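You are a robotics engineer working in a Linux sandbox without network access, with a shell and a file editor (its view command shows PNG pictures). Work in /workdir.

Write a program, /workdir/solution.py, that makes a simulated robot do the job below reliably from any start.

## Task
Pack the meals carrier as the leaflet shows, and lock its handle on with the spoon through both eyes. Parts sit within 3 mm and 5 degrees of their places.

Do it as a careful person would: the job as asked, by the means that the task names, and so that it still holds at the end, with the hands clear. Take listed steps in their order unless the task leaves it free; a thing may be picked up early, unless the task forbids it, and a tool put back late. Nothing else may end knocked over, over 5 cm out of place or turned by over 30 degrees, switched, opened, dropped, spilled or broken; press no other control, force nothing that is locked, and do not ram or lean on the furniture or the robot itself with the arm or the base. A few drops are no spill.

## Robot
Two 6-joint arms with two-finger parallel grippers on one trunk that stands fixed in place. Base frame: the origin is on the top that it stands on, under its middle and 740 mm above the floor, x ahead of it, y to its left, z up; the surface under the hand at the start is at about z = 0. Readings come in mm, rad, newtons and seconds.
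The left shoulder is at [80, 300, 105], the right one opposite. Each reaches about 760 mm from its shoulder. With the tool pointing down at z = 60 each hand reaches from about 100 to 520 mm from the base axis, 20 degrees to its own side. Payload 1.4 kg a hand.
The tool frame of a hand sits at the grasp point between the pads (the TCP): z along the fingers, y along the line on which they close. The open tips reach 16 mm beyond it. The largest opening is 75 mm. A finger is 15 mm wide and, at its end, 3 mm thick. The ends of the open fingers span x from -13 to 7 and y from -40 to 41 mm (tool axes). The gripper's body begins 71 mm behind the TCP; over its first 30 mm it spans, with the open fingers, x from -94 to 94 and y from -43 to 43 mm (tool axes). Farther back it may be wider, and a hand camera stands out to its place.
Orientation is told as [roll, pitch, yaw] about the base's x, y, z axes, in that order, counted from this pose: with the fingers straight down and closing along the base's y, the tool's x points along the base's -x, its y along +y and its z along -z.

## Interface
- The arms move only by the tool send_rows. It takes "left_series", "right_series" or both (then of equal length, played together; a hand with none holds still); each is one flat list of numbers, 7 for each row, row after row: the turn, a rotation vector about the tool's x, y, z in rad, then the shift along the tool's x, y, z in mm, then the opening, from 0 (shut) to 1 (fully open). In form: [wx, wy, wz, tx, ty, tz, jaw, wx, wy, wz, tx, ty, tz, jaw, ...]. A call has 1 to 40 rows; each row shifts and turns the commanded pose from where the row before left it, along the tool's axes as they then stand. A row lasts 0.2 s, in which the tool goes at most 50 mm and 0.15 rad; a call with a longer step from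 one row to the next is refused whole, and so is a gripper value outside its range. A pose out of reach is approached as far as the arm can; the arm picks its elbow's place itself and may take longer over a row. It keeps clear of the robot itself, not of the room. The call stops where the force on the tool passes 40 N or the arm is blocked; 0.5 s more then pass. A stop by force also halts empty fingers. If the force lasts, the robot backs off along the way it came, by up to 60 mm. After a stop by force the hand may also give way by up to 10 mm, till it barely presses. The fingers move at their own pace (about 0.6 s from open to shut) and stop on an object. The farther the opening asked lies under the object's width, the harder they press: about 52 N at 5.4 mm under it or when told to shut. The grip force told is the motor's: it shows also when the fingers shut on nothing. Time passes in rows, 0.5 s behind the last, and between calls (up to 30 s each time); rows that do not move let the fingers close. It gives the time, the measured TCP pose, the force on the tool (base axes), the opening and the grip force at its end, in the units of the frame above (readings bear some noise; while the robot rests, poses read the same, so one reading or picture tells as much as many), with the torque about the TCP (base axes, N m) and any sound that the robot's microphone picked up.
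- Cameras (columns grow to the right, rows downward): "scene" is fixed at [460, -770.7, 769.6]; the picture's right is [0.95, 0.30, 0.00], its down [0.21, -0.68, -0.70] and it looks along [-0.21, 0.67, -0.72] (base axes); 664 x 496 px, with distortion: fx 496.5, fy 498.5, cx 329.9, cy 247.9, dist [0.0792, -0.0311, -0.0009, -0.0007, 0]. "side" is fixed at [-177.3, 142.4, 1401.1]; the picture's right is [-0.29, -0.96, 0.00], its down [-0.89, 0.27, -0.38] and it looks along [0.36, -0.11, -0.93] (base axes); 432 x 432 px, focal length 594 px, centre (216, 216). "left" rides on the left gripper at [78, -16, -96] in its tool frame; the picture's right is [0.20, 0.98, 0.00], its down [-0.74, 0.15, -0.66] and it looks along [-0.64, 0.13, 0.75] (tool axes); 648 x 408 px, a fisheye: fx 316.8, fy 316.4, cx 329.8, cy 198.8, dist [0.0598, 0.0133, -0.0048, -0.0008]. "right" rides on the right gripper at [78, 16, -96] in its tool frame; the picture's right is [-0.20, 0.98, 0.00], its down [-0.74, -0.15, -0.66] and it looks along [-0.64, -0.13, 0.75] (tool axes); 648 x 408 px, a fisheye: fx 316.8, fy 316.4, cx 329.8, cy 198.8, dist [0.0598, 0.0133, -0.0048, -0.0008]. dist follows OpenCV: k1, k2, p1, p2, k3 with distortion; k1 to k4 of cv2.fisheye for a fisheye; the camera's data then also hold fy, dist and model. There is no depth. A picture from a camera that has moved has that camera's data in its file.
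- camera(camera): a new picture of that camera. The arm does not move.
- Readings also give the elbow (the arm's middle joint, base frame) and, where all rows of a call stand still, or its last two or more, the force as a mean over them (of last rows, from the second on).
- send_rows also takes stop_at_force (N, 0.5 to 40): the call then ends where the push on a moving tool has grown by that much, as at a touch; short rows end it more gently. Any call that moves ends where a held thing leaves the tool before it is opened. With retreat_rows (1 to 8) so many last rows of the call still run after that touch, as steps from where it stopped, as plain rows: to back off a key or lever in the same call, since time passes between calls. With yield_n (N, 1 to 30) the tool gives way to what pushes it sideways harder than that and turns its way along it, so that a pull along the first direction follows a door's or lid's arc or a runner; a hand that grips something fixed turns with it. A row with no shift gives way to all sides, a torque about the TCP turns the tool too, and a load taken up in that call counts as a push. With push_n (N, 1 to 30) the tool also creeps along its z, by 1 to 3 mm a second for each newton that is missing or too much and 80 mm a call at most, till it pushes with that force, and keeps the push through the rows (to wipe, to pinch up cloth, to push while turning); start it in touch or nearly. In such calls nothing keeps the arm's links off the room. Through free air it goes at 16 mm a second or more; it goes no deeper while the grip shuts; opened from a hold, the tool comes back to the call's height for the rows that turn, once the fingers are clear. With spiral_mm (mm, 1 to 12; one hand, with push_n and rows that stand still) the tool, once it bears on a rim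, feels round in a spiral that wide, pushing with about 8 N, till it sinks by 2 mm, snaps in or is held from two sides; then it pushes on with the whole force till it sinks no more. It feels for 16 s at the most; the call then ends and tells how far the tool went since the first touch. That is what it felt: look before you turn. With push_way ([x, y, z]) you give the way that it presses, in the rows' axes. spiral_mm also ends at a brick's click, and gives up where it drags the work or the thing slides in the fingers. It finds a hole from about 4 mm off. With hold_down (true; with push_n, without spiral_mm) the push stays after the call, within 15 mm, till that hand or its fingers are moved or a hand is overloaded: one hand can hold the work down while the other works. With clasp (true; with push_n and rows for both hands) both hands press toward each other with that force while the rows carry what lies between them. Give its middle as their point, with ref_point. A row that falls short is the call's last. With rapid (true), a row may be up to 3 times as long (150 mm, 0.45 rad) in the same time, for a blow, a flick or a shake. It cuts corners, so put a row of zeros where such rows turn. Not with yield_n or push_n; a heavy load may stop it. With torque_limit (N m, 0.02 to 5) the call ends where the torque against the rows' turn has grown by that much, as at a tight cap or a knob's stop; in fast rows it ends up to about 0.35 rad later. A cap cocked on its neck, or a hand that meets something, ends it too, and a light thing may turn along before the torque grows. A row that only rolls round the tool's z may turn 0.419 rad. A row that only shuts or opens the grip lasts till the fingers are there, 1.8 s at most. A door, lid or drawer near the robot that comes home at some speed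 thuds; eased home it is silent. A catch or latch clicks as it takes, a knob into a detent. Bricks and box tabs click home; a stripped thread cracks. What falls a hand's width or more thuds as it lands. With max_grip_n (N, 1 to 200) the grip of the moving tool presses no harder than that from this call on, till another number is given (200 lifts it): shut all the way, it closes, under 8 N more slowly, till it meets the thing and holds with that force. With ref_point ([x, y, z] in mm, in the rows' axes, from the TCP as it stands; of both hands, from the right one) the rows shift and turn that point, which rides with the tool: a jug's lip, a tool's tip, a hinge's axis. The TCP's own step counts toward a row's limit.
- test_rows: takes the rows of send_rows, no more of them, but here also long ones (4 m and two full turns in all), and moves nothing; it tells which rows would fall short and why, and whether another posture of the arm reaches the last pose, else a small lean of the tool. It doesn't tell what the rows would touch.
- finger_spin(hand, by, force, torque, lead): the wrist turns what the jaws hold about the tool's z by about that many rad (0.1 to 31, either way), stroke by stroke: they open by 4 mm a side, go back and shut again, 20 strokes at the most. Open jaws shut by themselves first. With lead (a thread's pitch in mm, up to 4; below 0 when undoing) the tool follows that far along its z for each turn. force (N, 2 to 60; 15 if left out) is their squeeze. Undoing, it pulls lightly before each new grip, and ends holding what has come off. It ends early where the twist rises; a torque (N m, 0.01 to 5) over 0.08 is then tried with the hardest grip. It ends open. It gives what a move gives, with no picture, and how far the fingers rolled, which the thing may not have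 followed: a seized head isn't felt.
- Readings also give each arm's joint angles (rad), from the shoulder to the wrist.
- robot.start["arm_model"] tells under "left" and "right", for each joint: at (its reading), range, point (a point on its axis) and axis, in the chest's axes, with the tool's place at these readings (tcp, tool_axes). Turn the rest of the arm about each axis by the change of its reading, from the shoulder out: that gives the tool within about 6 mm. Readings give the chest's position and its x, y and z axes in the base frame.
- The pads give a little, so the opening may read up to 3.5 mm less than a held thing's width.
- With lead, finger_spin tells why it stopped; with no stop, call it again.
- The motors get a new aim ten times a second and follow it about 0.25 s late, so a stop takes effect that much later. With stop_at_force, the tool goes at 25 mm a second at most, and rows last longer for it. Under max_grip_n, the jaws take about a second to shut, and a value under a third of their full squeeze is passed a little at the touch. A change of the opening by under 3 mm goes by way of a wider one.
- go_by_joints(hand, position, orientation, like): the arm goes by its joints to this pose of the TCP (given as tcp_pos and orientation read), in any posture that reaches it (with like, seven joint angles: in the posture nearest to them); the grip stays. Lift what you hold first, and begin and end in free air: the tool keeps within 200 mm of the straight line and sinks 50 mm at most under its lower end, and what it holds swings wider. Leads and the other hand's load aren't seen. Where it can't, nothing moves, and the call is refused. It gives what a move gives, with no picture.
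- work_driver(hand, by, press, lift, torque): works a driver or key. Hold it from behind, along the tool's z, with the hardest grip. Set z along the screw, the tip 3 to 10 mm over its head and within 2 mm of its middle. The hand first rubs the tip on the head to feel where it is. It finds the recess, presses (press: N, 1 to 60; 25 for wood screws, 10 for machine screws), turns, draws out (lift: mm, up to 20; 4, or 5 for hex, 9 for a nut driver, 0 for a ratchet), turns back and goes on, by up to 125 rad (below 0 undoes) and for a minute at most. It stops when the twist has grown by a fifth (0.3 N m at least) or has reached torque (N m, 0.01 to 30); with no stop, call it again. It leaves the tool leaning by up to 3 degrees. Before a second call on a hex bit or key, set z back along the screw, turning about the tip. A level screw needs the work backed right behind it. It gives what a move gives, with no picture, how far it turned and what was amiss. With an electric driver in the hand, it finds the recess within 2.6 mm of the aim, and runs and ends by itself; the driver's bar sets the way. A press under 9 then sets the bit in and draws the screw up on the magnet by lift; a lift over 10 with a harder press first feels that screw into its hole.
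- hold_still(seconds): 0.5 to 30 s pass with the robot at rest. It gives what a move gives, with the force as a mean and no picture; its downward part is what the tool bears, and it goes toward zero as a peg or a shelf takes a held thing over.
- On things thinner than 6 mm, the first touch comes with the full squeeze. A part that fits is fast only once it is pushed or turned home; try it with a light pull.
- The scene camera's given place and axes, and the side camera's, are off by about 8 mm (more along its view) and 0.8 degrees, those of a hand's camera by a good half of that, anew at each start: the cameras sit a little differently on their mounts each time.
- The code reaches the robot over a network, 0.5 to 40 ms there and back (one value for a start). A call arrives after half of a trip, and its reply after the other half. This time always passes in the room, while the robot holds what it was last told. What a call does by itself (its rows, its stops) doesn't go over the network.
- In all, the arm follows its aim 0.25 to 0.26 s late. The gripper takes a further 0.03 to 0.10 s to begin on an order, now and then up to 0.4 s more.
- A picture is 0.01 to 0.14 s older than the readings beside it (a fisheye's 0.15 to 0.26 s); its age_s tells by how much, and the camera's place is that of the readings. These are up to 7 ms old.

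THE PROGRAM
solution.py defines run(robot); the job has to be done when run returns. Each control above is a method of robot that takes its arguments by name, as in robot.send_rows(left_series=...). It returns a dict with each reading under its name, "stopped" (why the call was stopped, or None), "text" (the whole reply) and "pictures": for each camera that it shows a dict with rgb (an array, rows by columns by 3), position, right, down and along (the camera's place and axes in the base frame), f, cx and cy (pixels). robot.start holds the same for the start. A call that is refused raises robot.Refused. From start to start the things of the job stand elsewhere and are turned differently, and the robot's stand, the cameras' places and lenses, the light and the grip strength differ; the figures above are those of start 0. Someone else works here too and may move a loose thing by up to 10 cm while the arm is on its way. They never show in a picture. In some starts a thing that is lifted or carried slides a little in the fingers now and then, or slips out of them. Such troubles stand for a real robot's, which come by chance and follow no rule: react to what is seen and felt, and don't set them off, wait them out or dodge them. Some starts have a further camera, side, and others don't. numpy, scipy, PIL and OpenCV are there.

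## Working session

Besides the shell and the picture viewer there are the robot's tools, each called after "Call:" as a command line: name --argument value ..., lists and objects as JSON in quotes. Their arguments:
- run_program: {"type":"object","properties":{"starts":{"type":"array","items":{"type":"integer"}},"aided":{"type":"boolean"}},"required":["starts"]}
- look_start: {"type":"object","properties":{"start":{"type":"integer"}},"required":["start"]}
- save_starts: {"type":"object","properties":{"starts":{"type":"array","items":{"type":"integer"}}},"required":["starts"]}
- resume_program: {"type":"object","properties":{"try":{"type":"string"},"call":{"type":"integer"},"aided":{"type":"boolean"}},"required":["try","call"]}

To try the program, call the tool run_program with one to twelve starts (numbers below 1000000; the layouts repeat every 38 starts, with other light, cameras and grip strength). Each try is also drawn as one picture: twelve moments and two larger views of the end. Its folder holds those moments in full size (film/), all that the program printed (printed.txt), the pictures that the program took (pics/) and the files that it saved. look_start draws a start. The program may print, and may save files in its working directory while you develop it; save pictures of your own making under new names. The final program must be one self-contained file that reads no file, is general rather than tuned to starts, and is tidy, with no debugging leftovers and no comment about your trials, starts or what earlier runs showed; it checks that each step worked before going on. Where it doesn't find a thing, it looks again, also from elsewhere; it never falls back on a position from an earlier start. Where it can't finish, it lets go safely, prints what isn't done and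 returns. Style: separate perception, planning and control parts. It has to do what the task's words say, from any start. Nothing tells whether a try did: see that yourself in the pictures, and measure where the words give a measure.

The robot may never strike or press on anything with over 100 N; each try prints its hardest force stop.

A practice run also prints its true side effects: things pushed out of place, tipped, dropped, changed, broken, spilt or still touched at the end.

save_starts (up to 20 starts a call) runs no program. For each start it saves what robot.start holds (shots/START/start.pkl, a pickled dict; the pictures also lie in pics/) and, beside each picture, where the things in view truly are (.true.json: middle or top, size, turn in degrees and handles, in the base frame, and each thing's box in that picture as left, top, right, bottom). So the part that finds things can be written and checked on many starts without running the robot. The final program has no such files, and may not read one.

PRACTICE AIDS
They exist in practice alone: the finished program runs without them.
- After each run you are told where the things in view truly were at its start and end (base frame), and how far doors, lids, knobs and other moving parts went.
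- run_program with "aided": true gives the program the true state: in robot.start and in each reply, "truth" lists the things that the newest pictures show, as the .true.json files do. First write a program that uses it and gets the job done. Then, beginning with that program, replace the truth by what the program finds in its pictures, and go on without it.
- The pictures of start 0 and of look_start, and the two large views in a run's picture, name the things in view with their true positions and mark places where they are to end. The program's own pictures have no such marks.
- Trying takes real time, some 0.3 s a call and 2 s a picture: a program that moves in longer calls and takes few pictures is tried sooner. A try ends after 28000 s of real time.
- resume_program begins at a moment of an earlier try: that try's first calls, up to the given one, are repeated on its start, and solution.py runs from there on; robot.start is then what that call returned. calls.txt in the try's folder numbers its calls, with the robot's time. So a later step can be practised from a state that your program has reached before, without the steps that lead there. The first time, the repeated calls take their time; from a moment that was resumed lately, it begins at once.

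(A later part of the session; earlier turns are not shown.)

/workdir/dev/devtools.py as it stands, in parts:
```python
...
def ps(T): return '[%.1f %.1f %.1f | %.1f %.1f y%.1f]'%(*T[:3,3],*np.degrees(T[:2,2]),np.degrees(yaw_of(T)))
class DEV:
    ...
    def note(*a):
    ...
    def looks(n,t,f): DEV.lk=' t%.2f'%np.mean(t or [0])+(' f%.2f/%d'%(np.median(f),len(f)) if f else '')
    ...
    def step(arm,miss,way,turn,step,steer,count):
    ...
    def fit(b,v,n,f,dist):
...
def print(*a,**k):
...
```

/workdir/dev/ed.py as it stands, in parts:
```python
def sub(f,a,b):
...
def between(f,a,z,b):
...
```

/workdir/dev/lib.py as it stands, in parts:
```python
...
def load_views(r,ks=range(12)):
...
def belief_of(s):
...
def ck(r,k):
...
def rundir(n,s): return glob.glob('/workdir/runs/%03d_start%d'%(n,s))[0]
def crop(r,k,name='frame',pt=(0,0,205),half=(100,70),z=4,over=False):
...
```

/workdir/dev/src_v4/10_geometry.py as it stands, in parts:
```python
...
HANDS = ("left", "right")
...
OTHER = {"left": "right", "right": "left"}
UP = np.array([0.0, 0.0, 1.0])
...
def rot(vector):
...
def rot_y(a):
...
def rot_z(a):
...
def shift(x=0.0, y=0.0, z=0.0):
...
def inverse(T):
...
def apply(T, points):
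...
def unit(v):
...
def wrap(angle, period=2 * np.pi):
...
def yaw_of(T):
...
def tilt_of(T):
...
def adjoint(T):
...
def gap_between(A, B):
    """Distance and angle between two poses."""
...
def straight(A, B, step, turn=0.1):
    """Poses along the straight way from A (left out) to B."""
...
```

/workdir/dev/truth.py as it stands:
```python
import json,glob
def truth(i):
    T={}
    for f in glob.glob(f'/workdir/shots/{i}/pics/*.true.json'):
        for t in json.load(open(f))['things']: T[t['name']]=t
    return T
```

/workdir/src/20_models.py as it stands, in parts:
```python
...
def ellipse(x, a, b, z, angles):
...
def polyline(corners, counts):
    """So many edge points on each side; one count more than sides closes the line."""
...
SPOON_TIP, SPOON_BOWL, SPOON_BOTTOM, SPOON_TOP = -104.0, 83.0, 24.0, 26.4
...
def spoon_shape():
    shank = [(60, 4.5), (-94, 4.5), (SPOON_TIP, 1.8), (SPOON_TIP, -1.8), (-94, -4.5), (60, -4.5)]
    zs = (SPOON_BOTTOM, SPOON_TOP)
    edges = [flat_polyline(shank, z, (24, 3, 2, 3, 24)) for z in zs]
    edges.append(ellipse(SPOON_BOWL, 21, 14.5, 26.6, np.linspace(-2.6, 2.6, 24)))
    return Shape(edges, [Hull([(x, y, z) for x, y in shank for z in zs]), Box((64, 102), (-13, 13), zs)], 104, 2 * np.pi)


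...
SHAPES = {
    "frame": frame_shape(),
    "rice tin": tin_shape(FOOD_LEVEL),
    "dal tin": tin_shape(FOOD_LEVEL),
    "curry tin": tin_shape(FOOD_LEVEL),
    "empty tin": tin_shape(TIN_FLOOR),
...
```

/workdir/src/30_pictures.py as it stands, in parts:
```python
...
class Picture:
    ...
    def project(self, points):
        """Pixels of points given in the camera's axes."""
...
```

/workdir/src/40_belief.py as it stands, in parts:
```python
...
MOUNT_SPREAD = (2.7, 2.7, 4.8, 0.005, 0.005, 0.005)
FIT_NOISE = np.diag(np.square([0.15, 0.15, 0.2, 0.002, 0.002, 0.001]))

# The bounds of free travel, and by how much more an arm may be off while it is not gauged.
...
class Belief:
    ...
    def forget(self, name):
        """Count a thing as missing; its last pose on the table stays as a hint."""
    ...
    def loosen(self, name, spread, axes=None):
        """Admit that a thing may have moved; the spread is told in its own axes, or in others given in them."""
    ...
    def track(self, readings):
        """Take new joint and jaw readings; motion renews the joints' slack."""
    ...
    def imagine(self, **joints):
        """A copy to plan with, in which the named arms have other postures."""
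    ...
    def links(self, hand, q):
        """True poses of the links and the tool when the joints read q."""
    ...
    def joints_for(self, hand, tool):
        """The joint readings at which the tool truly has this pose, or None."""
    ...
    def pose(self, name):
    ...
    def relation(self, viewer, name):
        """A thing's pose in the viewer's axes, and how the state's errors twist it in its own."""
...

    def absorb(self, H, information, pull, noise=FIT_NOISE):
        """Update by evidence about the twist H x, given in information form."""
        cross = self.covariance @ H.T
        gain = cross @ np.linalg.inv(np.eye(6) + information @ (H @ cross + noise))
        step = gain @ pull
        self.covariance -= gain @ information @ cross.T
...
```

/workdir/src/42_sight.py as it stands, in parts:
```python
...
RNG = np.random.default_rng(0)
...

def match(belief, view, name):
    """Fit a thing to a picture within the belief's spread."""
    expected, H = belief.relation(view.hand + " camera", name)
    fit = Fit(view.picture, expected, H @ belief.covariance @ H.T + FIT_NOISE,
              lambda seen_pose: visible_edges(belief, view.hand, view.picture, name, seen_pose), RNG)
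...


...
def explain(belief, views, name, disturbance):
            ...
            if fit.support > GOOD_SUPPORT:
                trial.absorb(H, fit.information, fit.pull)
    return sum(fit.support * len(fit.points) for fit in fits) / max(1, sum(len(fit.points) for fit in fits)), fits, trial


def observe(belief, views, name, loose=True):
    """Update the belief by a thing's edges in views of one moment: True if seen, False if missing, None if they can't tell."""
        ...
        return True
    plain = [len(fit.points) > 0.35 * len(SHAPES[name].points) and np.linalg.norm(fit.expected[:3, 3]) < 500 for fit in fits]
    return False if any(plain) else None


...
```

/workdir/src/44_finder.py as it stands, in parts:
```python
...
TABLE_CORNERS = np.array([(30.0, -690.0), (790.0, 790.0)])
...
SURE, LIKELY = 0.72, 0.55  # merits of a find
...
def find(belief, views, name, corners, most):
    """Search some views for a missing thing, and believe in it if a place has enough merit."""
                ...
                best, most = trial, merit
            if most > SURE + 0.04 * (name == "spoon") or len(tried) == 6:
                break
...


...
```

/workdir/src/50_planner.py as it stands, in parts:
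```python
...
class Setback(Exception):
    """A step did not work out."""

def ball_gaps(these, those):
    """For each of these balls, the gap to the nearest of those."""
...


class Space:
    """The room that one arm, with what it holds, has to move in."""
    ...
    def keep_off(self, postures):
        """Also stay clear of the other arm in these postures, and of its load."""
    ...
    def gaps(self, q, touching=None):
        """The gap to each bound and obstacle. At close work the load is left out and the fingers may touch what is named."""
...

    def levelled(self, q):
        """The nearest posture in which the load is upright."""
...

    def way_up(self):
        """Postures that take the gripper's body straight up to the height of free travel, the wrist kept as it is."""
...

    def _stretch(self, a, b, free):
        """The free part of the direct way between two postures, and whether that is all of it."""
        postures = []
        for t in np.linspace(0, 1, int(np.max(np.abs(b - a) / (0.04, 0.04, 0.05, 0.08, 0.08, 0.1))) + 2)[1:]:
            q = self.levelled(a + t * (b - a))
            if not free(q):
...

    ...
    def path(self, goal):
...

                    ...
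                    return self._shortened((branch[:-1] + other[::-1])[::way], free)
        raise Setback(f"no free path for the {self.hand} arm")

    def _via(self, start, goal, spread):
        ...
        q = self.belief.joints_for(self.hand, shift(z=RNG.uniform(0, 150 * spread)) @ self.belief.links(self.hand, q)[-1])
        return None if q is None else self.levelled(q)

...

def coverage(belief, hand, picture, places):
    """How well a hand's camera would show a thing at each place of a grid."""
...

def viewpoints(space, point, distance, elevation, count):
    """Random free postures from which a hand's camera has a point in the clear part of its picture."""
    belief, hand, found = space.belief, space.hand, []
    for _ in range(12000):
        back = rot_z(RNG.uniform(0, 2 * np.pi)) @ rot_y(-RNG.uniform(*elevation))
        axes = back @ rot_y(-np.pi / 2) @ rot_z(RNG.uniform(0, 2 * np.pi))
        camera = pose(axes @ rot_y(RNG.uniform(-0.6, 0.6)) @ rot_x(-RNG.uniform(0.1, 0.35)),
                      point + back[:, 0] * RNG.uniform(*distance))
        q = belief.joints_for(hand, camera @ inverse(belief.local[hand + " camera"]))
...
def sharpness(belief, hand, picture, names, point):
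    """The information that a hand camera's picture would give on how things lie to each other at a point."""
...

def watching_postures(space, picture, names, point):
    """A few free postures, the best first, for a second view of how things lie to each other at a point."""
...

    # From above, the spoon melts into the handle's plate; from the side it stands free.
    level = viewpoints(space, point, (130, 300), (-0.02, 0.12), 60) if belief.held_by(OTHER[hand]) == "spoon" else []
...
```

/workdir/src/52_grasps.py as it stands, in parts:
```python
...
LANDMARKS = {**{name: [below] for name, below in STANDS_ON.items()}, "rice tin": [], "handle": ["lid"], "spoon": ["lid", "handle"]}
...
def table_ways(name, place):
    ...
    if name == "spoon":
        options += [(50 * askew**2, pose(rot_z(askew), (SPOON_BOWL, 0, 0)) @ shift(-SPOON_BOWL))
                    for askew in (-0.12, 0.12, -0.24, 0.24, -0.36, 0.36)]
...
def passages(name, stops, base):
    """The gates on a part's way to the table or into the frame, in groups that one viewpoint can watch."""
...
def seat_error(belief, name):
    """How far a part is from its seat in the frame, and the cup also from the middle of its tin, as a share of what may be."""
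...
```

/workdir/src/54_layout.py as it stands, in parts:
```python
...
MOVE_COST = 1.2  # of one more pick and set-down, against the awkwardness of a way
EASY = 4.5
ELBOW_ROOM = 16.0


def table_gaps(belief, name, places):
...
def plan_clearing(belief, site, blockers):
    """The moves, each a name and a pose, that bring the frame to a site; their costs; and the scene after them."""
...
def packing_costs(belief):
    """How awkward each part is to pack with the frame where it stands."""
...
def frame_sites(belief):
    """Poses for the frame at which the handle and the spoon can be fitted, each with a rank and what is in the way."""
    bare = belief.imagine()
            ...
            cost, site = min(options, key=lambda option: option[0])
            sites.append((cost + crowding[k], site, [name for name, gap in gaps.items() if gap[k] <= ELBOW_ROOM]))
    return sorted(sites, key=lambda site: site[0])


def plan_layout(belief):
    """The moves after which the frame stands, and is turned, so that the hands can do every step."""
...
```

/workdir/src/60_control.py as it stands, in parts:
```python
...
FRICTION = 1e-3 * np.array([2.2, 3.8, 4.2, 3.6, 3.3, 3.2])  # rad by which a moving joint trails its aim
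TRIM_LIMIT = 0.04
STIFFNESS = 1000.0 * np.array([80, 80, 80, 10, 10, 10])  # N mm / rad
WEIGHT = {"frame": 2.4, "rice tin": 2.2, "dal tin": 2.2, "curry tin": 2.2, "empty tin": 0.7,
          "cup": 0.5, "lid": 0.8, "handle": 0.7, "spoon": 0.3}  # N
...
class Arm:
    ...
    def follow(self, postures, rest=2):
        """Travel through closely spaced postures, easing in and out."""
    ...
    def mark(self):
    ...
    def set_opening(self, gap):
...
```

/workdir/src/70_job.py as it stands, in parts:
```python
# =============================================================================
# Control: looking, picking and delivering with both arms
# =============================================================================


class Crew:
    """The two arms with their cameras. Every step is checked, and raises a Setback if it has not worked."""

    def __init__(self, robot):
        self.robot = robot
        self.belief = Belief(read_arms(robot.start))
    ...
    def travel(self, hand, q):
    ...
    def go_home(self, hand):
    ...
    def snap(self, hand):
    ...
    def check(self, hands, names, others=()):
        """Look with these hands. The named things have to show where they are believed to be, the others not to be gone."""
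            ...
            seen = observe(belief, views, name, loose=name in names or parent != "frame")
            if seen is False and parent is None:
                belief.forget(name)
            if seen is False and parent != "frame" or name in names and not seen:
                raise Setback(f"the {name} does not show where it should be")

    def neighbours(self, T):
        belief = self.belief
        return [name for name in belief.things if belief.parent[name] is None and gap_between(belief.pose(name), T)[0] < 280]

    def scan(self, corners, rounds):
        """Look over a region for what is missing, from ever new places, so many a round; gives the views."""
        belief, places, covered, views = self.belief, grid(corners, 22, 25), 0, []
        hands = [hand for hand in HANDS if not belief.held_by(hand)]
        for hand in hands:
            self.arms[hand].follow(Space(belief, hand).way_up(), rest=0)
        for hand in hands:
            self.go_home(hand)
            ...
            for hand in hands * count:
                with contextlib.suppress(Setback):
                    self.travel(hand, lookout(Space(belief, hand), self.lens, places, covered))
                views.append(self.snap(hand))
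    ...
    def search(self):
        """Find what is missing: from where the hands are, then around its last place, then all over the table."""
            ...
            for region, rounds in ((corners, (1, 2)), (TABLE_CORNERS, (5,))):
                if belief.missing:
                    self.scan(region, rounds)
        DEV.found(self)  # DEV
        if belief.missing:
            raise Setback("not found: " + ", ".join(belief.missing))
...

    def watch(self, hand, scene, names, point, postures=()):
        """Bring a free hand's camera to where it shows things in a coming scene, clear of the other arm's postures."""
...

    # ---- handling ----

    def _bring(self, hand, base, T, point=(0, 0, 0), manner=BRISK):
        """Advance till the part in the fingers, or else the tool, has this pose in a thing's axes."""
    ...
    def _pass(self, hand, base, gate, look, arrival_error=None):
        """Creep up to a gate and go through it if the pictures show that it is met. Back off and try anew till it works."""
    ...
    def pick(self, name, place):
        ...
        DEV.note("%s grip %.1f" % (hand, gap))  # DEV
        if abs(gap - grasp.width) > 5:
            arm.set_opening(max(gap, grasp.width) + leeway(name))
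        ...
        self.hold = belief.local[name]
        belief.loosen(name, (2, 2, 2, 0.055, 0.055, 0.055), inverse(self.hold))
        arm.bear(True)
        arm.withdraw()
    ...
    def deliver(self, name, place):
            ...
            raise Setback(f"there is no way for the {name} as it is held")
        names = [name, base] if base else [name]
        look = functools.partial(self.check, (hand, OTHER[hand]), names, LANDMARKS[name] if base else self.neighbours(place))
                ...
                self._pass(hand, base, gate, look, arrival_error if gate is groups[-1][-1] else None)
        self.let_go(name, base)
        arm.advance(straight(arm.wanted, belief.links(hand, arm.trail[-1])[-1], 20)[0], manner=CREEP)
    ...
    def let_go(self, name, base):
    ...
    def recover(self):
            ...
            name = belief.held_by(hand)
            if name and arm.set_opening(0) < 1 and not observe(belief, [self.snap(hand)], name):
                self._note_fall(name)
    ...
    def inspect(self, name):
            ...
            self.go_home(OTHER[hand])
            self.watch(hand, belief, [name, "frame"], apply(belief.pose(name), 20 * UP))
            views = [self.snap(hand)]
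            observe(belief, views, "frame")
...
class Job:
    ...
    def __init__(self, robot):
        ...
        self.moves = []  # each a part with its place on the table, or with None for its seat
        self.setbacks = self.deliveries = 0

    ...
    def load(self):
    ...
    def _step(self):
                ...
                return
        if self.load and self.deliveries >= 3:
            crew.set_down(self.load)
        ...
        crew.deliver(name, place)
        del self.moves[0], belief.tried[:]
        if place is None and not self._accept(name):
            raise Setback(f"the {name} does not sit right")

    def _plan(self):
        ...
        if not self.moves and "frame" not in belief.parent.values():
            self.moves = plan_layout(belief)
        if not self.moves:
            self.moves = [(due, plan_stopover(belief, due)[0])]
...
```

```bash
cd /workdir && export OMP_NUM_THREADS=1 OPENBLAS_NUM_THREADS=1; cat > dev/spoonstat.py <<'E'
exec(open('/workdir/dev/lib.py').read())
for r in sorted(sum([glob.glob('/workdir/runs/%03d_start*'%int(n)) for n in sys.argv[1:]],[])):
    fs=sorted(glob.glob(r+'/s*.pkl'));out=[];first=None;lt=None
    for f in fs[-110:]:
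        s=pickle.load(open(f,'rb'));B=s['belief']
        if B['parent'].get('spoon') in HANDS and s['t']!=lt:
            b=belief_of(s);T=b.pose('spoon');t=s['truth']['locking spoon'];lt=s['t']
            if first is None:
                g=inverse(b.local['spoon']);first='lean %.0f bank %.0f askew %.0f gap %.1f'%(np.degrees(np.arcsin(-g[0,2])),np.degrees(np.arcsin(g[2,1])),np.degrees(np.arcsin(g[0,1])),s['readings'][B['parent']['spoon']][1])
            if not out or s['t']-out[-1][0]>.5: out.append((s['t'],t['tilt'],np.degrees(tilt_of(T))))
    print(r[-12:],first,' '.join('%d/%.0f'%o[1:] for o in out[:14]))
E
python dev/spoonstat.py 19 20
```

```text
/019_start39 None 
/019_start40 None 
/019_start41 lean 28 bank -7 askew 0 gap 26.9 1/0 3/0 3/0 2/0 1/0 0/0 1/0 1/0
/019_start42 lean 28 bank 0 askew -0 gap 27.4 0/0 0/0 1/0 1/0 1/0 2/0 2/0 2/0
/019_start43 lean 36 bank 0 askew -0 gap 27.3 0/0 1/0 1/0 1/0 1/0 1/0 1/0 1/0 1/0 1/0
/019_start44 lean 28 bank -7 askew -0 gap 26.6 1/0 1/0 1/0 1/1 2/0 2/0 2/0 2/0 2/0 2/0 2/0 2/0 1/0 3/0
/019_start45 None 
/019_start46 lean 32 bank -4 askew -0 gap 26.8 4/0 16/0 19/0 23/2 22/0 21/0 9/0 5/0 6/0 7/0 5/0 5/1 2/1 1/0
/019_start47 lean 28 bank 0 askew -0 gap 27.2 1/0 3/0 2/0 2/0 3/0 2/0 2/0 2/0 2/0 11/0 1/0 2/0 2/0 2/0
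/019_start48 None 
/019_start49 None 
/019_start50 lean 16 bank -7 askew -20 gap 28.2 0/0 2/0 3/1 4/1 5/0 5/0 5/0 6/1 11/0 10/0 13/0 17/0 20/0 28/0
020_start107 None 
020_start110 None 
/020_start77 lean 28 bank -0 askew -0 gap 27.2 1/0 1/0 1/0 1/0 0/0 0/0 0/0 0/0 1/0 1/0
/020_start78 lean 28 bank 0 askew 0 gap 27.3 0/0 3/0 3/0 2/0 3/0 3/0 2/0 2/0 2/0 2/0 2/0 2/0 2/0 2/0
/020_start81 lean 36 bank 0 askew 0 gap 27.2 1/0 6/0 2/0 1/1 1/0 1/0 1/0 0/0 0/0
/020_start83 lean 19 bank -7 askew -7 gap 26.8 0/0 2/0 1/0 1/0 0/1 1/0 0/0
/020_start84 lean 28 bank 0 askew -0 gap 27.2 0/0 1/0 2/0 2/0 4/0 7/0 8/0 9/0 10/0 10/0 1/0 0/0 2/0 2/0
/020_start86 lean 19 bank -0 askew -13 gap 27.4 0/0 1/0 5/0 7/0 8/0 8/0
/020_start87 lean 20 bank -7 askew -0 gap 27.0 1/1 1/0 0/0 1/0 1/0 2/0 2/0 2/0
/020_start88 lean 10 bank -7 askew -13 gap 27.0 1/0 1/1 0/0 1/0 1/0 2/0 2/0 2/0 2/0 3/0 3/0 3/0 3/0 1/1
/020_start98 None 
/020_start99 lean 19 bank -10 askew -14 gap 27.2 10/0 11/0 12/0 14/1 14/1 15/1 15/0 16/0 17/0 17/0 18/0 19/0 19/1 20/1
```

```bash
cd /workdir && export OMP_NUM_THREADS=1 OPENBLAS_NUM_THREADS=1; cat dev/replay.py; cat > dev/t.py <<'E'
exec(open('/workdir/dev/lib.py').read())
ims=[]
for st,ks in ((84,(150,151,155,169,171,172)),(81,(185,194,202,206)),(77,())):
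    r=rundir(20,st)
    for k in ks:
        (v,),(s,)=load_views(r,[k]);b=belief_of(s)
        for pt in ((70,0,25),(-90,0,25)):
            ims.append(crop(r,k,'spoon',pt,(50,40),4))
rows=[np.hstack(ims[i:i+4]) for i in range(0,len(ims),4)]
cv2.imwrite('dev/a.png',np.vstack(rows)[...,::-1])
E
python dev/t.py
```

```text
exec(open('/workdir/dev/lib.py').read())
DEV.quiet=True
def replay(r,name='spoon',last=999):
    n=len(glob.glob(r+'/s*.pkl'));S=[pickle.load(open(r+'/s%03d.pkl'%k,'rb')) for k in range(n)]
    k=next(k for k in range(n) if S[k]['belief']['parent'].get(name) in HANDS);b=belief_of(S[k]);out=[];k0=k;G=None
    BL=[int(l.split()[0]) for l in open(r+'/trace.txt') if 'BLOCKED' in l]
    while k<min(n,k0+last):
        ks=[k,k+1] if k+1<n and S[k+1]['call']==S[k]['call']+1 else [k]
        V,_=load_views(r,ks);s=S[k];p=s['belief']['parent'].get(name)
        if p!=b.parent[name]: break
        b.track(V[0].readings);F=[];DEV.fit=lambda b,v,n,f,d:F.append('%s%s%d:%.2f%s'%(n[0],v.hand[0],f.count,f.support,'D'*int(d)))
        x=abs(b.relation('frame',name)[0][0,3]);names=(name,'frame') if x>100 else ('frame','handle')
        for m in names[:1+(x>100)]: admit_disturbance(b,m,.12)
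        for m in names: observe(b,V,m)
        T=b.relation('frame',name)[0];t=S[ks[-1]]['truth'];ts=t[TRUE[name]]
        if abs(T[0,3])<175 and abs(T[1,3])<30:
            C=b.relation(p+' camera',name)[0]
            if G is None: G=C
            print(k,int(s['t']),' '.join(F),'tip',apply(T,(-104,0,25.2)).round(1),'bowl',apply(T,(83,0,25.2))[1:].round(1),*(('slip',(apply(inverse(G)@C,(-104,0,25))-(-104,0,25)).round(1)) if x>100 else ()),'BLOCKED'*any(0<x-s['t']<4 for x in BL))
        k+=len(ks)
if __name__=='__main__':
    for st in sys.argv[3:]: print('--',st);replay(rundir(int(sys.argv[1]),int(st)),last=int(sys.argv[2]))
```

View /workdir/dev/a.png

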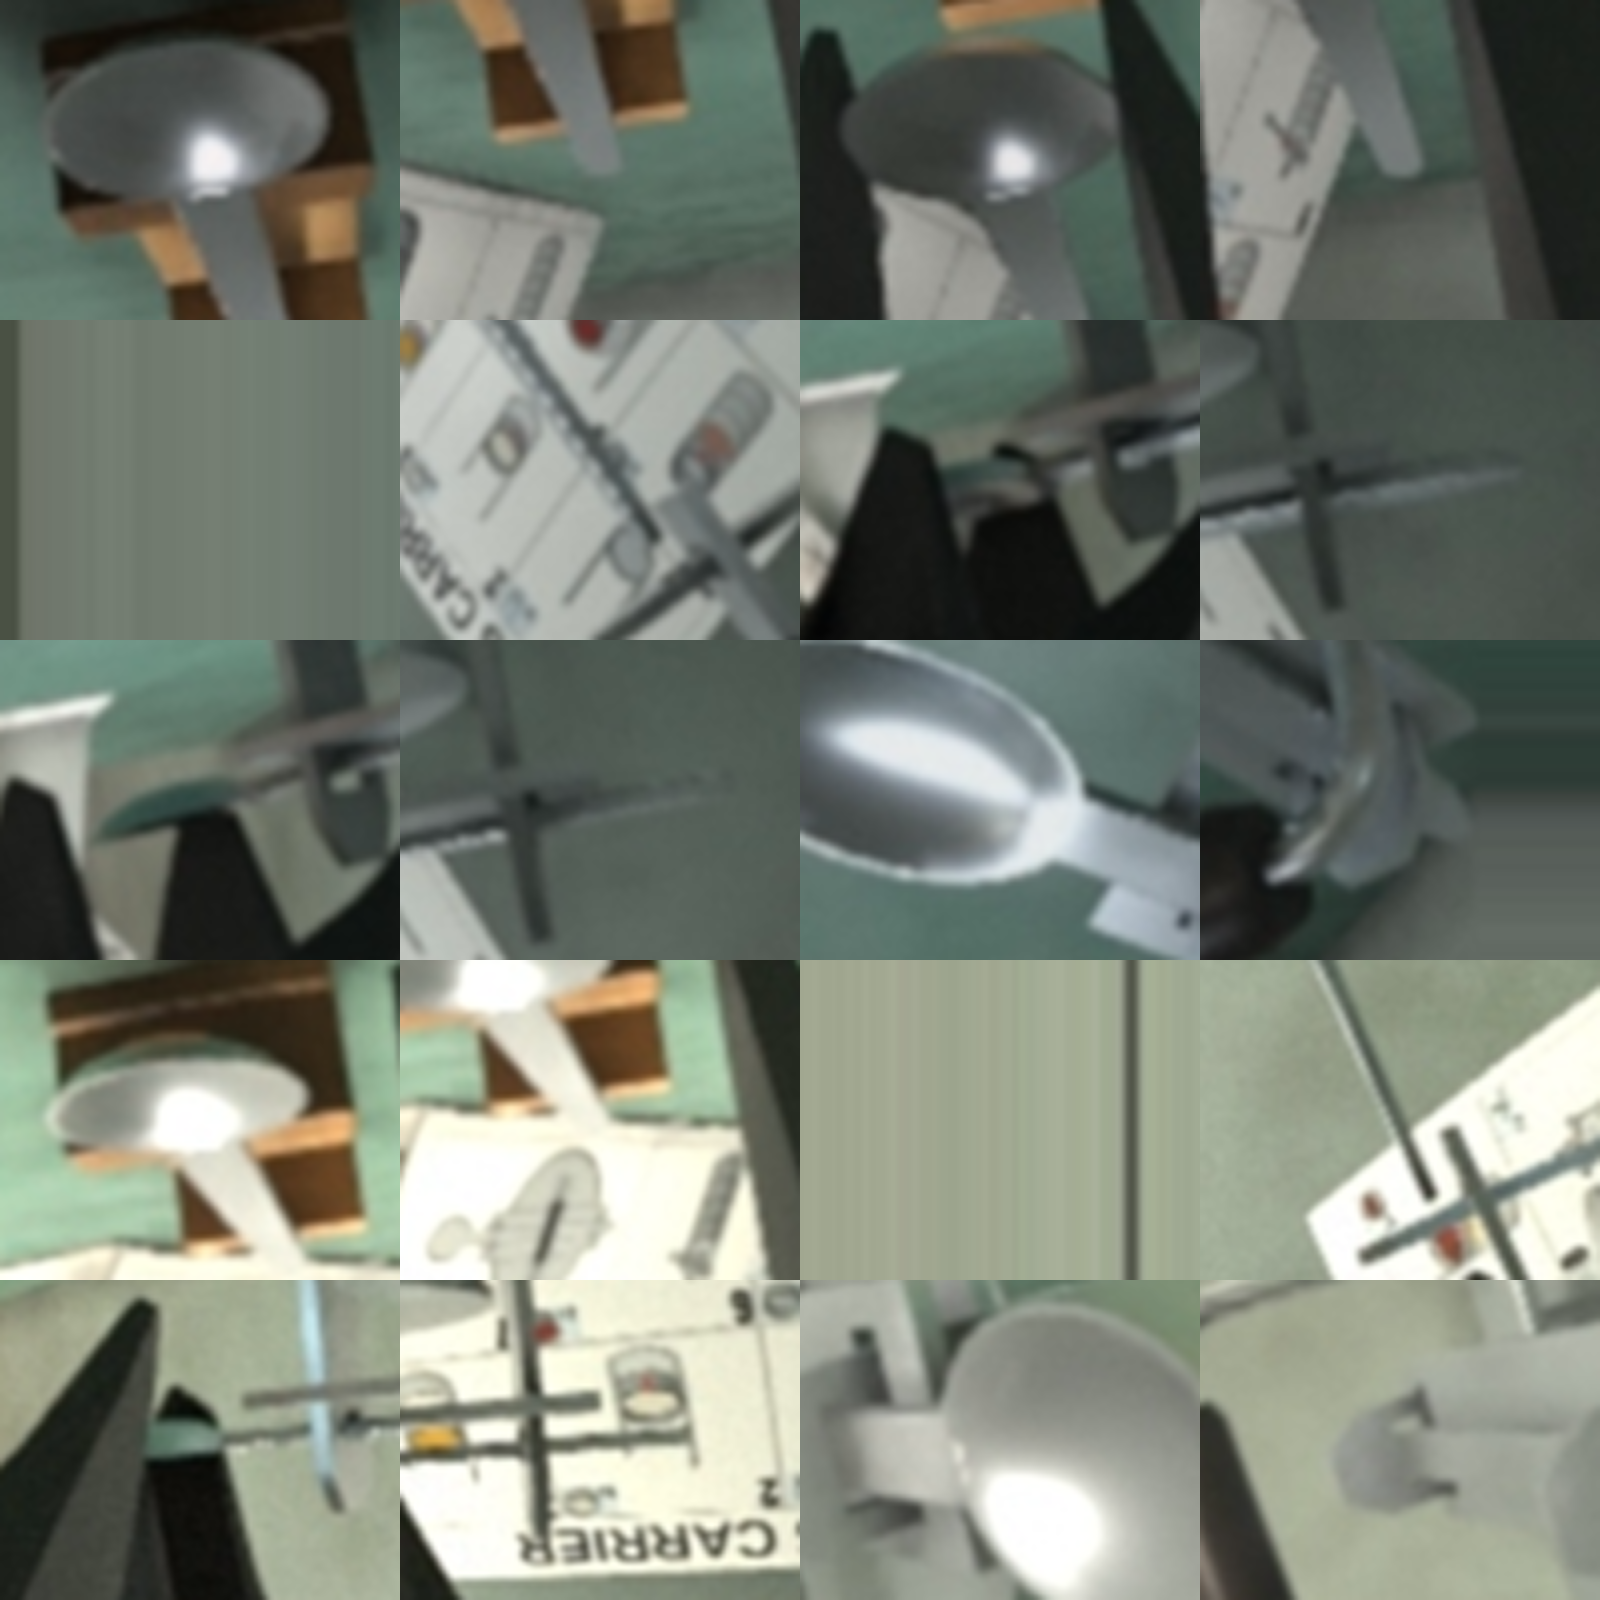

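```bash
cd /workdir && export OMP_NUM_THREADS=1 OPENBLAS_NUM_THREADS=1; cp -r src dev/src_v5; cat dev/ed.py; cat > dev/t.py <<'E'
exec(open('/workdir/dev/lib.py').read())
print({n:len(s.points) for n,s in SHAPES.items()})
import collections
C=collections.defaultdict(list)
for r in sorted(glob.glob('/workdir/runs/019_*')+glob.glob('/workdir/runs/020_*')):
    try: L=pickle.load(open(r+'/log.pkl','rb'))
    except Exception: continue
    for k,h,n,p,c,sup,z,d,dist in L[2]:
        if p is None and k>14: C[n].append((c/len(SHAPES[n].points),c,sup,r[-3:],k))
for n,v in C.items():
    part=[x for x in v if x[0]<=.35];full=[x for x in v if x[0]>.35]
    print(n,'part',len(part),[(x[1],round(x[2],2),x[3],x[4]) for x in part if x[2]<.5],'full',len(full),sum(x[2]<.5 for x in full))
E
python dev/t.py | sed 's/np.float64//g'
```

```text
def sub(f,a,b):
    f='/workdir/'+f;s=open(f).read();assert a in s,(f,a);open(f,'w').write(s.replace(a,b))
def between(f,a,z,b):
    f='/workdir/'+f;s=open(f).read();i=s.index(a);j=s.index(z,i) if z else len(s);open(f,'w').write(s[:i]+b+s[j:])
{'frame': 396, 'rice tin': 180, 'dal tin': 180, 'curry tin': 180, 'empty tin': 180, 'cup': 104, 'lid': 108, 'handle': 128, 'spoon': 136, 'rest': 108, 'leaflet': 180}
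curry tin part 50 [] full 293 0
handle part 60 [] full 347 0
leaflet part 117 [] full 155 0
cup part 12 [] full 241 0
frame part 1758 [(88, (0.47), 't46', 165), (88, (0.49), 't46', 167), (92, (0.42), 't46', 171), (55, (0.33), 't46', 214), (58, (0.34), 't46', 216), (50, (0.47), 't46', 222), (48, (0.5), 't46', 224), (44, (0.09), 't78', 158), (87, (0.11), 't78', 159), (117, (0.14), 't78', 160), (80, (0.37), 't98', 26), (101, (0.26), 't98', 27), (128, (0.2), 't98', 28), (32, (0.17), 't98', 29), (79, (0.07), 't98', 30), (108, (0.12), 't98', 31), (106, (0.33), 't98', 32), (122, (0.36), 't98', 33), (137, (0.29), 't98', 34), (61, (0.26), 't98', 35)] full 774 0
rice tin part 56 [(26, (0.49), 't87', 37)] full 159 1
spoon part 30 [(38, (0.32), '110', 56)] full 229 5
rest part 11 [] full 197 0
dal tin part 25 [] full 148 1
empty tin part 21 [] full 143 1
lid part 21 [] full 198 0
```

```bash
cd /workdir && export OMP_NUM_THREADS=1 OPENBLAS_NUM_THREADS=1; cat > dev/t.py <<'E'
exec(open('/workdir/dev/ed.py').read())
# models
sub('src/20_models.py','''    edges.append(ellipse(SPOON_BOWL, 21, 14.5, 26.6, np.linspace(-2.6, 2.6, 24)))
''','''    edges += [polyline([(SPOON_TIP, y, z) for z in zs], [2]) for y in (-1.8, 1.8)]
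    edges.append(ellipse(SPOON_BOWL, 21, 14.5, 26.6, np.linspace(-2.75, 2.75, 52)))
''')
# belief
sub('src/40_belief.py','''FIT_NOISE = np.diag(np.square([0.15, 0.15, 0.2, 0.002, 0.002, 0.001]))
''','')
sub('src/40_belief.py','def absorb(self, H, information, pull, noise=FIT_NOISE):','def absorb(self, H, information, pull, noise):')
sub('src/42_sight.py','''def match(belief, view, name):''','''def fit_noise(name):
    """How far a fit may be off, however sharp it looks. The thin spoon tells next to nothing of its roll."""
    roll = adjoint(shift(z=(SPOON_BOTTOM + SPOON_TOP) / 2))[:, 3] * (0.1 if name == "spoon" else 0)
    return np.diag(np.square([0.15, 0.15, 0.2, 0.002, 0.002, 0.001])) + np.outer(roll, roll)


def match(belief, view, name):''')
sub('src/42_sight.py','H.T + FIT_NOISE,','H.T + fit_noise(name),')
sub('src/42_sight.py','trial.absorb(H, fit.information, fit.pull)','trial.absorb(H, fit.information, fit.pull, fit_noise(name))')
sub('src/44_finder.py','trial.absorb(H, fit.information, fit.pull)','trial.absorb(H, fit.information, fit.pull, fit_noise(name))')
sub('src/42_sight.py','''    plain = [len(fit.points) > 0.35 * len(SHAPES[name].points) and np.linalg.norm(fit.expected[:3, 3]) < 500 for fit in fits]
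    return False if any(plain) else None''','''    plain = min(65, 0.35 * len(SHAPES[name].points))
    return False if any(len(fit.points) > plain and np.linalg.norm(fit.expected[:3, 3]) < 500 for fit in fits) else None''')
# planner: levelling
between('src/50_planner.py','    def levelled(self, q):','    def way_up(self):','''    def plumb(self, q):
        """Which way is up, in the tool's axes."""
        return self.belief.links(self.hand, q)[-1][2, :3]

    def levelled(self, q, plumb):
        """For a hand with a load, the nearest posture with this plumb line."""
        if self.load is None:
            return q
        tool = self.belief.links(self.hand, q)[-1]
        lean = tool[:3, :3] @ unit(plumb)
        level = rot(unit(np.cross(lean, UP)) * np.arccos(min(lean[2], 1))) @ tool[:3, :3]
        return self.belief.joints_for(self.hand, pose(level, tool[:3, 3]))

''')
sub('src/50_planner.py','''        postures = []
        for t in np.linspace(0, 1, int(''','''        postures, first, last = [], self.plumb(a), self.plumb(b)
        for t in np.linspace(0, 1, int(''')
sub('src/50_planner.py','q = self.levelled(a + t * (b - a))','q = self.levelled(a + t * (b - a), first + t * (last - first))')
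sub('src/50_planner.py','return None if q is None else self.levelled(q)','return None if q is None else self.levelled(q, self.plumb(goal))')
# planner: vantages
sub('src/50_planner.py','''def viewpoints(space, point, distance, elevation, count):
    """Random free postures from which a hand's camera has a point in the clear part of its picture."""
    belief, hand, found = space.belief, space.hand, []
    for _ in range(12000):
        back = rot_z(RNG.uniform(0, 2 * np.pi)) @ rot_y(-RNG.uniform(*elevation))
''','''def viewpoints(space, point, vantage, count=80):
    """Random free postures from which a hand's camera has a point in the clear part of its picture."""
    belief, hand, found = space.belief, space.hand, []
    across = yaw_of(belief.pose("frame")) + np.pi / 2
    for _ in range(12000):
        bearing = across + np.pi * RNG.integers(2) + RNG.uniform(-1, 1) * vantage.bearing
        back = rot_z(bearing) @ rot_y(-RNG.uniform(*vantage.elevation))
''')
sub('src/50_planner.py','point + back[:, 0] * RNG.uniform(*distance))','point + back[:, 0] * RNG.uniform(135, 300))')
sub('src/50_planner.py','def watching_postures(space, picture, names, point):','def watching_postures(space, picture, names, point, vantage):')
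between('src/50_planner.py','    # From above, the spoon melts',None,'''    return sorted(viewpoints(space, point, vantage), key=blur)[:4]
''')
sub('src/50_planner.py','''def coverage(belief, hand, picture, places):''','''# =============================================================================
# Planning: where to look from
# =============================================================================

# A camera's range of elevation over what it watches, and how far it may bear off from looking across the frame.
Vantage = namedtuple("Vantage", "elevation bearing")
ASLANT, ABOVE, BESIDE = Vantage((0.3, 1.25), np.pi / 2), Vantage((0.9, 1.45), np.pi / 2), Vantage((-0.02, 0.12), 0.65)


def coverage(belief, hand, picture, places):''')
sub('src/52_grasps.py','(50 * askew**2,','(30 * askew**2,')
# layout
between('src/54_layout.py','def plan_layout(belief):',None,'''def plan_layout(belief, reluctance):
    """The moves after which the frame stands, and is turned, so that the hands can do every step."""
    costs = list(packing_costs(belief))
    best, least = [], np.linalg.norm(costs) + sum(costs[-2:]) - reluctance * MOVE_COST
    DEV.site(least, [], costs)  # DEV
    for count, site in enumerate(frame_sites(belief)[:20]):
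        if least < 4 + 1.2 * count or least < site.rank + 1.5:
            break
        moves, costs, scene = plan_clearing(belief, site.place, site.blockers)
        for cost in packing_costs(scene):
            costs.append(cost)
            if site.rank + np.linalg.norm(costs) > least:
                break
        else:
            total = site.crowding + np.linalg.norm(costs) + sum(costs[-2:])
            DEV.site(total, moves, costs)  # DEV
            if total < least:
                best, least = moves, total
    return best
''')
sub('src/54_layout.py','''            sites.append((cost + crowding[k], site, [name for name, gap in gaps.items() if gap[k] <= ELBOW_ROOM]))
    return sorted(sites, key=lambda site: site[0])''','''            blockers = [name for name, gap in gaps.items() if gap[k] <= ELBOW_ROOM]
            sites.append(Site(site, blockers, crowding[k], cost + crowding[k]))
    return sorted(sites, key=lambda site: site.rank)''')
sub('src/54_layout.py','''ELBOW_ROOM = 16.0
''','''ELBOW_ROOM = 16.0
Site = namedtuple("Site", "place blockers crowding rank")
''')
sub('src/54_layout.py','''can be fitted, each with a rank and what is in the way."""''','''can be fitted, the most promising first."""''')
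# job
sub('src/70_job.py','''            if seen is False and parent is None:
                belief.forget(name)
            if seen is False and parent != "frame" or name in names and not seen:
                raise Setback(f"the {name} does not show where it should be")
''','''            if seen is False and parent != "frame" or name in names and not seen:
                if parent is None:
                    belief.forget(name)
                raise Setback(f"the {name} does not show where it should be")

    def glance(self, hand, q, names):
        """Add what a picture from another posture shows of things, and come back."""
        before = self.arms[hand].posture
        self.travel(hand, q)
        views = [self.snap(hand)]
        for name in names:
            observe(self.belief, views, name, loose=False)
        self.travel(hand, before)
''')
between('src/70_job.py','    def watch(self','    # ---- handling','''    def watch(self, hand, scene, names, point, postures=(), vantage=ASLANT):
        """Bring a free hand's camera to where it shows things in a coming scene, clear of the other arm's postures."""
        space = Space(scene, hand)
        space.keep_off(postures)
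        for choice in (vantage, ASLANT):
            for q in watching_postures(space, self.lens, names, point, choice):
                try:
                    path = Space(self.belief, hand).path(q)
                except Setback:
                    continue
                self.arms[hand].follow(path)
                return

''')
sub('src/70_job.py','''        belief.loosen(name, (2, 2, 2, 0.055, 0.055, 0.055), inverse(self.hold))
''','''        belief.loosen(name, (2, 2, 2, *((0.012, 0.025, 0.04) if name == "spoon" else [0.055] * 3)), inverse(self.hold))
''')
E
python dev/t.py; grep -n "FIT_NOISE" -r src dev/*.py | head
```

```text
dev/t.py:8:sub('src/40_belief.py','''FIT_NOISE = np.diag(np.square([0.15, 0.15, 0.2, 0.002, 0.002, 0.001]))
dev/t.py:10:sub('src/40_belief.py','def absorb(self, H, information, pull, noise=FIT_NOISE):','def absorb(self, H, information, pull, noise):')
dev/t.py:18:sub('src/42_sight.py','H.T + FIT_NOISE,','H.T + fit_noise(name),')
```

```bash
cd /workdir && export OMP_NUM_THREADS=1 OPENBLAS_NUM_THREADS=1; cat > dev/t.py <<'E'
exec(open('/workdir/dev/ed.py').read())
sub('src/50_planner.py','''def ball_gaps(these, those):''','''class NoPath(Setback):
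    """An arm has no free path to a posture."""


def ball_gaps(these, those):''')
sub('src/50_planner.py','raise Setback(f"no free path','raise NoPath(f"no free path')
between('src/70_job.py','    def glance(self','    def neighbours','''    def watch(self, hand, stations, names, others):
        """As check, with both hands, while this one goes from station to station. The last picture decides."""
        for count, q in enumerate(stations, 1):
            with contextlib.suppress(NoPath):
                self.travel(hand, q)
                if count < len(stations):
                    views = [self.snap(hand)]
                    for name in [*others, *names[::-1]]:
                        observe(self.belief, views, name, loose=False)
        self.check((OTHER[hand], hand), names, others)

''')
between('src/70_job.py','    def watch(self, hand, scene','    # ---- handling','')
sub('src/70_job.py','''                with contextlib.suppress(Setback):
                    self.travel(hand, lookout''','''                with contextlib.suppress(NoPath):
                    self.travel(hand, lookout''')
between('src/50_planner.py','def watching_postures',None,'''def plan_station(belief, space, picture, names, point, vantage=ASLANT):
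    """A posture that a free hand can get to now, for a second view of how things will lie at a point of a coming space."""
    scene, hand = space.belief, space.hand
    first_view = sharpness(scene, OTHER[hand], picture, names, point)

    def blur(q):
        information = 0.3 * first_view + sharpness(scene.imagine(**{hand: q}), hand, picture, names, point)
        return np.trace(np.linalg.inv(information)) * (1 + 0.15 * np.abs(q - belief.joints[hand]).max())

    for choice in (vantage, ASLANT):
        for q in sorted(viewpoints(space, point, choice), key=blur)[:4]:
            with contextlib.suppress(NoPath):
                Space(belief, hand).path(q)
                return q
    return belief.joints[hand]
''')
between('src/70_job.py','        names = [name, base] if base','        self.let_go(name, base)','''        names, others = ([name, base], LANDMARKS[name]) if base else ([name], self.neighbours(place))
        stops = [inverse(belief.pose(base)) @ T for T in way]
        postures = [belief.joints_for(hand, T @ grip) for a, b in zip(way[:1] + way, way) for T in straight(a, b, 35)]

        def look():
            self.watch(OTHER[hand], stations, names, others)

        def arrival_error():
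            look()
            DEV.note("held " + ps(belief.relation(base, name)[0]))  # DEV
            return seat_error(belief, name) / 0.58 if base else gap_between(belief.pose(name), stops[-1])[0] / 5

        belief.tried.append((hand, postures[-1]))
        self.go_home(OTHER[hand])
        self.travel(hand, postures[0])
        groups = passages(name, stops, base)
        for gates in groups:
            T = belief.pose(base) @ (gates[0].pose if name == "spoon" else stops[-1])
            space = Space(belief.imagine(**{hand: belief.joints_for(hand, T @ grip)}), OTHER[hand])
            space.keep_off(postures)
            stations = [plan_station(belief, space, self.lens, names, apply(T, gates[-1].point), vantage)
                        for vantage in ((ABOVE, BESIDE) if base and name == "spoon" else (ASLANT,))]
            if not arm.trail:
                look()
                self._bring(hand, base, stops[0])
            for gate in gates:
                arm.mark()
                self._pass(hand, base, gate, look, arrival_error if gate is groups[-1][-1] else None)
''')
sub('src/70_job.py','''            self.watch(hand, belief, [name, "frame"], apply(belief.pose(name), 20 * UP))
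''','''            point = apply(belief.pose(name), 20 * UP)
            self.travel(hand, plan_station(belief, Space(belief, hand), self.lens, [name, "frame"], point))
''')
sub('src/70_job.py','''            if name and arm.set_opening(0) < 1 and not observe(belief, [self.snap(hand)], name):''','''            if name and arm.set_opening(0) < EMPTY_GAP:''')
sub('src/70_job.py','if abs(gap - grasp.width) > 5:','if gap < EMPTY_GAP or abs(gap - grasp.width) > 5:')
sub('src/60_control.py','TRIM_LIMIT = 0.04\n','TRIM_LIMIT = 0.04\nEMPTY_GAP = 0.7  # shut fingers that read less hold nothing\n')
sub('src/70_job.py','self.setbacks = self.deliveries = 0','self.setbacks = self.deliveries = self.layouts = 0')
sub('src/70_job.py','''            self.moves = plan_layout(belief)
''','''            self.moves = plan_layout(belief, reluctance=1 + 2 * self.layouts)
''')
sub('src/70_job.py','''        del self.moves[0], belief.tried[:]
''','''        del self.moves[0], belief.tried[:]
        self.layouts += name == "frame" and not self.moves
''')
sub('src/70_job.py','''        if belief.missing:
            self.moves = self.moves[:1] if self.load else []
            crew.search()
''','''        layout_upset = "frame" in belief.missing and "frame" not in belief.parent.values()
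        if belief.missing:
            self.moves = self.moves[:1] if self.load else []
            crew.search()
''')
sub('src/70_job.py','if self.load and self.deliveries >= 3:','if self.load and (self.deliveries >= 3 or layout_upset):')
# finder: weigh both ends of the spoon before settling
sub('src/44_finder.py','''            if most > SURE + 0.04 * (name == "spoon") or len(tried) == 6:''','''            if most > SURE and len(tried) > (name == "spoon") or len(tried) == 6:''')
E
python dev/t.py; cat dev/findtest.py
```

```text
exec(open('/workdir/dev/lib.py').read())
import resource
mem=lambda:resource.getrusage(resource.RUSAGE_SELF).ru_maxrss//1024
print('base',mem())
for r in sorted(glob.glob(sys.argv[1]))[int(sys.argv[2])::int(sys.argv[3])]:
    V,S=load_views(r);b=Belief(V[0].readings);DEV.truth=S[-1]['truth'];DEV.quiet=True
    for v in V[:2]: b.track(v.readings);observe_fingers(b,v)
    t=time.process_time();find_missing(b,V,TABLE_CORNERS);t1=time.process_time();gauge(b,V)
    print(r[-11:],'%.0f+%.0fs'%(t1-t,time.process_time()-t1),mem(),'MB',' '.join('%s %.0f'%(n[:4],np.hypot(*(b.pose(n)[:2,3]-DEV.truth[TRUE[n]]['centre'][:2]))) for n in b.things if TRUE[n] in DEV.truth),b.missing,flush=True)
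```

```bash
cd /workdir && export OMP_NUM_THREADS=1 OPENBLAS_NUM_THREADS=1; cat > dev/t.py <<'E'
exec(open('/workdir/dev/lib.py').read())
for r in sorted(glob.glob('runs/020_*')+glob.glob('runs/019_*'))[int(sys.argv[1])::2]:
    n=14 if '020' in r else 12
    try: V,S=load_views(r,range(n))
    except Exception: continue
    try: b=ck(r,1)
    except Exception: continue
    s=next((s for s in (pickle.load(open(f,'rb')) for f in sorted(glob.glob(r+'/s*.pkl'))[n:]) if 'rest' in s['belief']['parent']),None)
    if s is None: continue
    b=belief_of(s);b.tried=[];b.forget('spoon');DEV.truth=S[-1]['truth'];G=[];DEV.quiet=True
    DEV.guess=lambda n,s,g,m:G.append('%.2f'%m)
    find(b,V,'spoon',TABLE_CORNERS,SURE);t=DEV.truth['locking spoon']
    print(r[-12:],G,'spoon' in b.things and ((b.pose('spoon')[:2,3]-t['centre'][:2]).round(0),round(np.degrees(wrap(yaw_of(b.pose('spoon'))-np.radians(t['yaw']))))),flush=True)
E
python dev/t.py 0 & python dev/t.py 1; wait
```

```text
/019_start42 ['0.60', '0.86'] (array([-1., -1.]), 0)
/019_start39 ['0.59', '0.86'] (array([ 1., -1.]), 0)
/019_start44 ['0.57', '0.80'] (array([-0., -2.]), 0)
/019_start41 ['0.57', '0.84'] (array([-3., -3.]), 0)
/019_start46 ['0.63', '0.83'] (array([ 0., -3.]), 0)
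/019_start43 ['0.57', '0.82'] (array([-1., -3.]), 0)
/019_start48 ['0.69', '0.87'] (array([ 0., -3.]), 0)
/019_start45 ['0.60', '0.80'] (array([-3., -7.]), 0)
/019_start50 ['0.62', '0.77'] (array([ 0., -3.]), -1)
/019_start47 ['0.54', '0.87'] (array([-0., -1.]), 0)
020_start110 ['0.72', '0.89'] (array([-0., -4.]), 0)
020_start107 ['0.57', '0.87'] (array([2., 0.]), -1)
/020_start78 ['0.57', '0.86'] (array([ 1., -2.]), 0)
/020_start77 ['0.87', '0.59'] (array([-0., -2.]), 0)
/020_start83 ['0.84', '0.62'] (array([-2., -1.]), 1)
/020_start86 ['0.62', '0.88'] (array([ 0., -2.]), 0)
/020_start88 ['0.60', '0.84'] (array([ 1., -2.]), 0)
/020_start99 ['0.59', '0.88'] (array([ 1., -2.]), 0)
/020_start81 ['0.53', '0.64', '0.43', '0.65', '0.44', '0.61'] False
/020_start84 ['0.86', '0.00'] (array([-0., -1.]), 0)
/020_start87 ['0.87', '0.56'] (array([ 2., -3.]), 0)
/020_start98 ['0.56', '0.89'] (array([-0., -2.]), 0)
```

```bash
cd /workdir && export OMP_NUM_THREADS=1 OPENBLAS_NUM_THREADS=1; cat > dev/t.py <<'E'
exec(open('/workdir/dev/lib.py').read())
r=rundir(20,81);V,S=load_views(r,range(14));b=ck(r,4);ims=[]
for k,v in enumerate(V):
    b.track(v.readings);f,_=match(b,v,'spoon');g,_=match(b,v,'rest')
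    if f.count:
        print(k,v.hand,f.count,'%.2f'%f.support,'rest %.2f'%g.support,'d %.0f'%np.linalg.norm(f.expected[:3,3]))
        c=v.picture.project(apply(f.pose,(0,0,25)));ims.append(cv2.resize(cv2.getRectSubPix(v.picture.rgb,(160,160),tuple(np.rint(c))),None,fx=2,fy=2))
cv2.imwrite('dev/a.png',np.hstack(ims)[...,::-1])
E
python dev/t.py; grep "guess spoon\|guess rest" runs/020_start81/trace.txt | head -30 | awk '{printf "%s %s %s %s | ",$1,$3,$5,$6}'
```

```text
2 left 138 0.76 rest 0.74 d 678
4 left 141 0.69 rest 0.73 d 664
5 right 108 0.53 rest 0.52 d 491
7 right 76 0.81 rest 0.75 d 436
9 right 24 0.66 rest 0.00 d 516
10 left 141 0.61 rest 0.59 d 568
11 right 105 0.64 rest 0.75 d 469
89 rest (237,225) m0.22 | 89 rest (384,-324) m0.62 | 89 rest (369,-210) m0.20 | 89 rest (231,270) m0.22 | 89 rest (228,87) m0.00 | 89 rest (393,-252) m0.00 | 89 spoon (336,579) m0.53 | 89 spoon (141,579) m0.55 | 89 spoon (765,-588) m0.00 | 89 spoon (417,564) m0.54 | 89 spoon (435,576) m0.55 | 89 spoon (696,570) m0.56 | 89 rest (237,225) m0.20 | 89 rest (384,-324) m0.65 | 89 rest (369,-210) m0.24 | 89 rest (231,81) m0.00 | 89 rest (285,129) m0.00 | 89 rest (393,-255) m0.23 | 89 spoon (381,-323) m0.51 | 89 spoon (381,-323) m0.65 | 89 spoon (381,-323) m0.51 | 89 spoon (381,-323) m0.65 | 89 spoon (333,600) m0.52 | 89 spoon (105,597) m0.52 | 160 spoon (381,-323) m0.48 | 160 spoon (381,-323) m0.62 | 160 spoon (381,-323) m0.48 | 160 spoon (381,-323) m0.62 | 160 spoon (483,174) m0.23 | 160 spoon (363,600) m0.52 | 
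```

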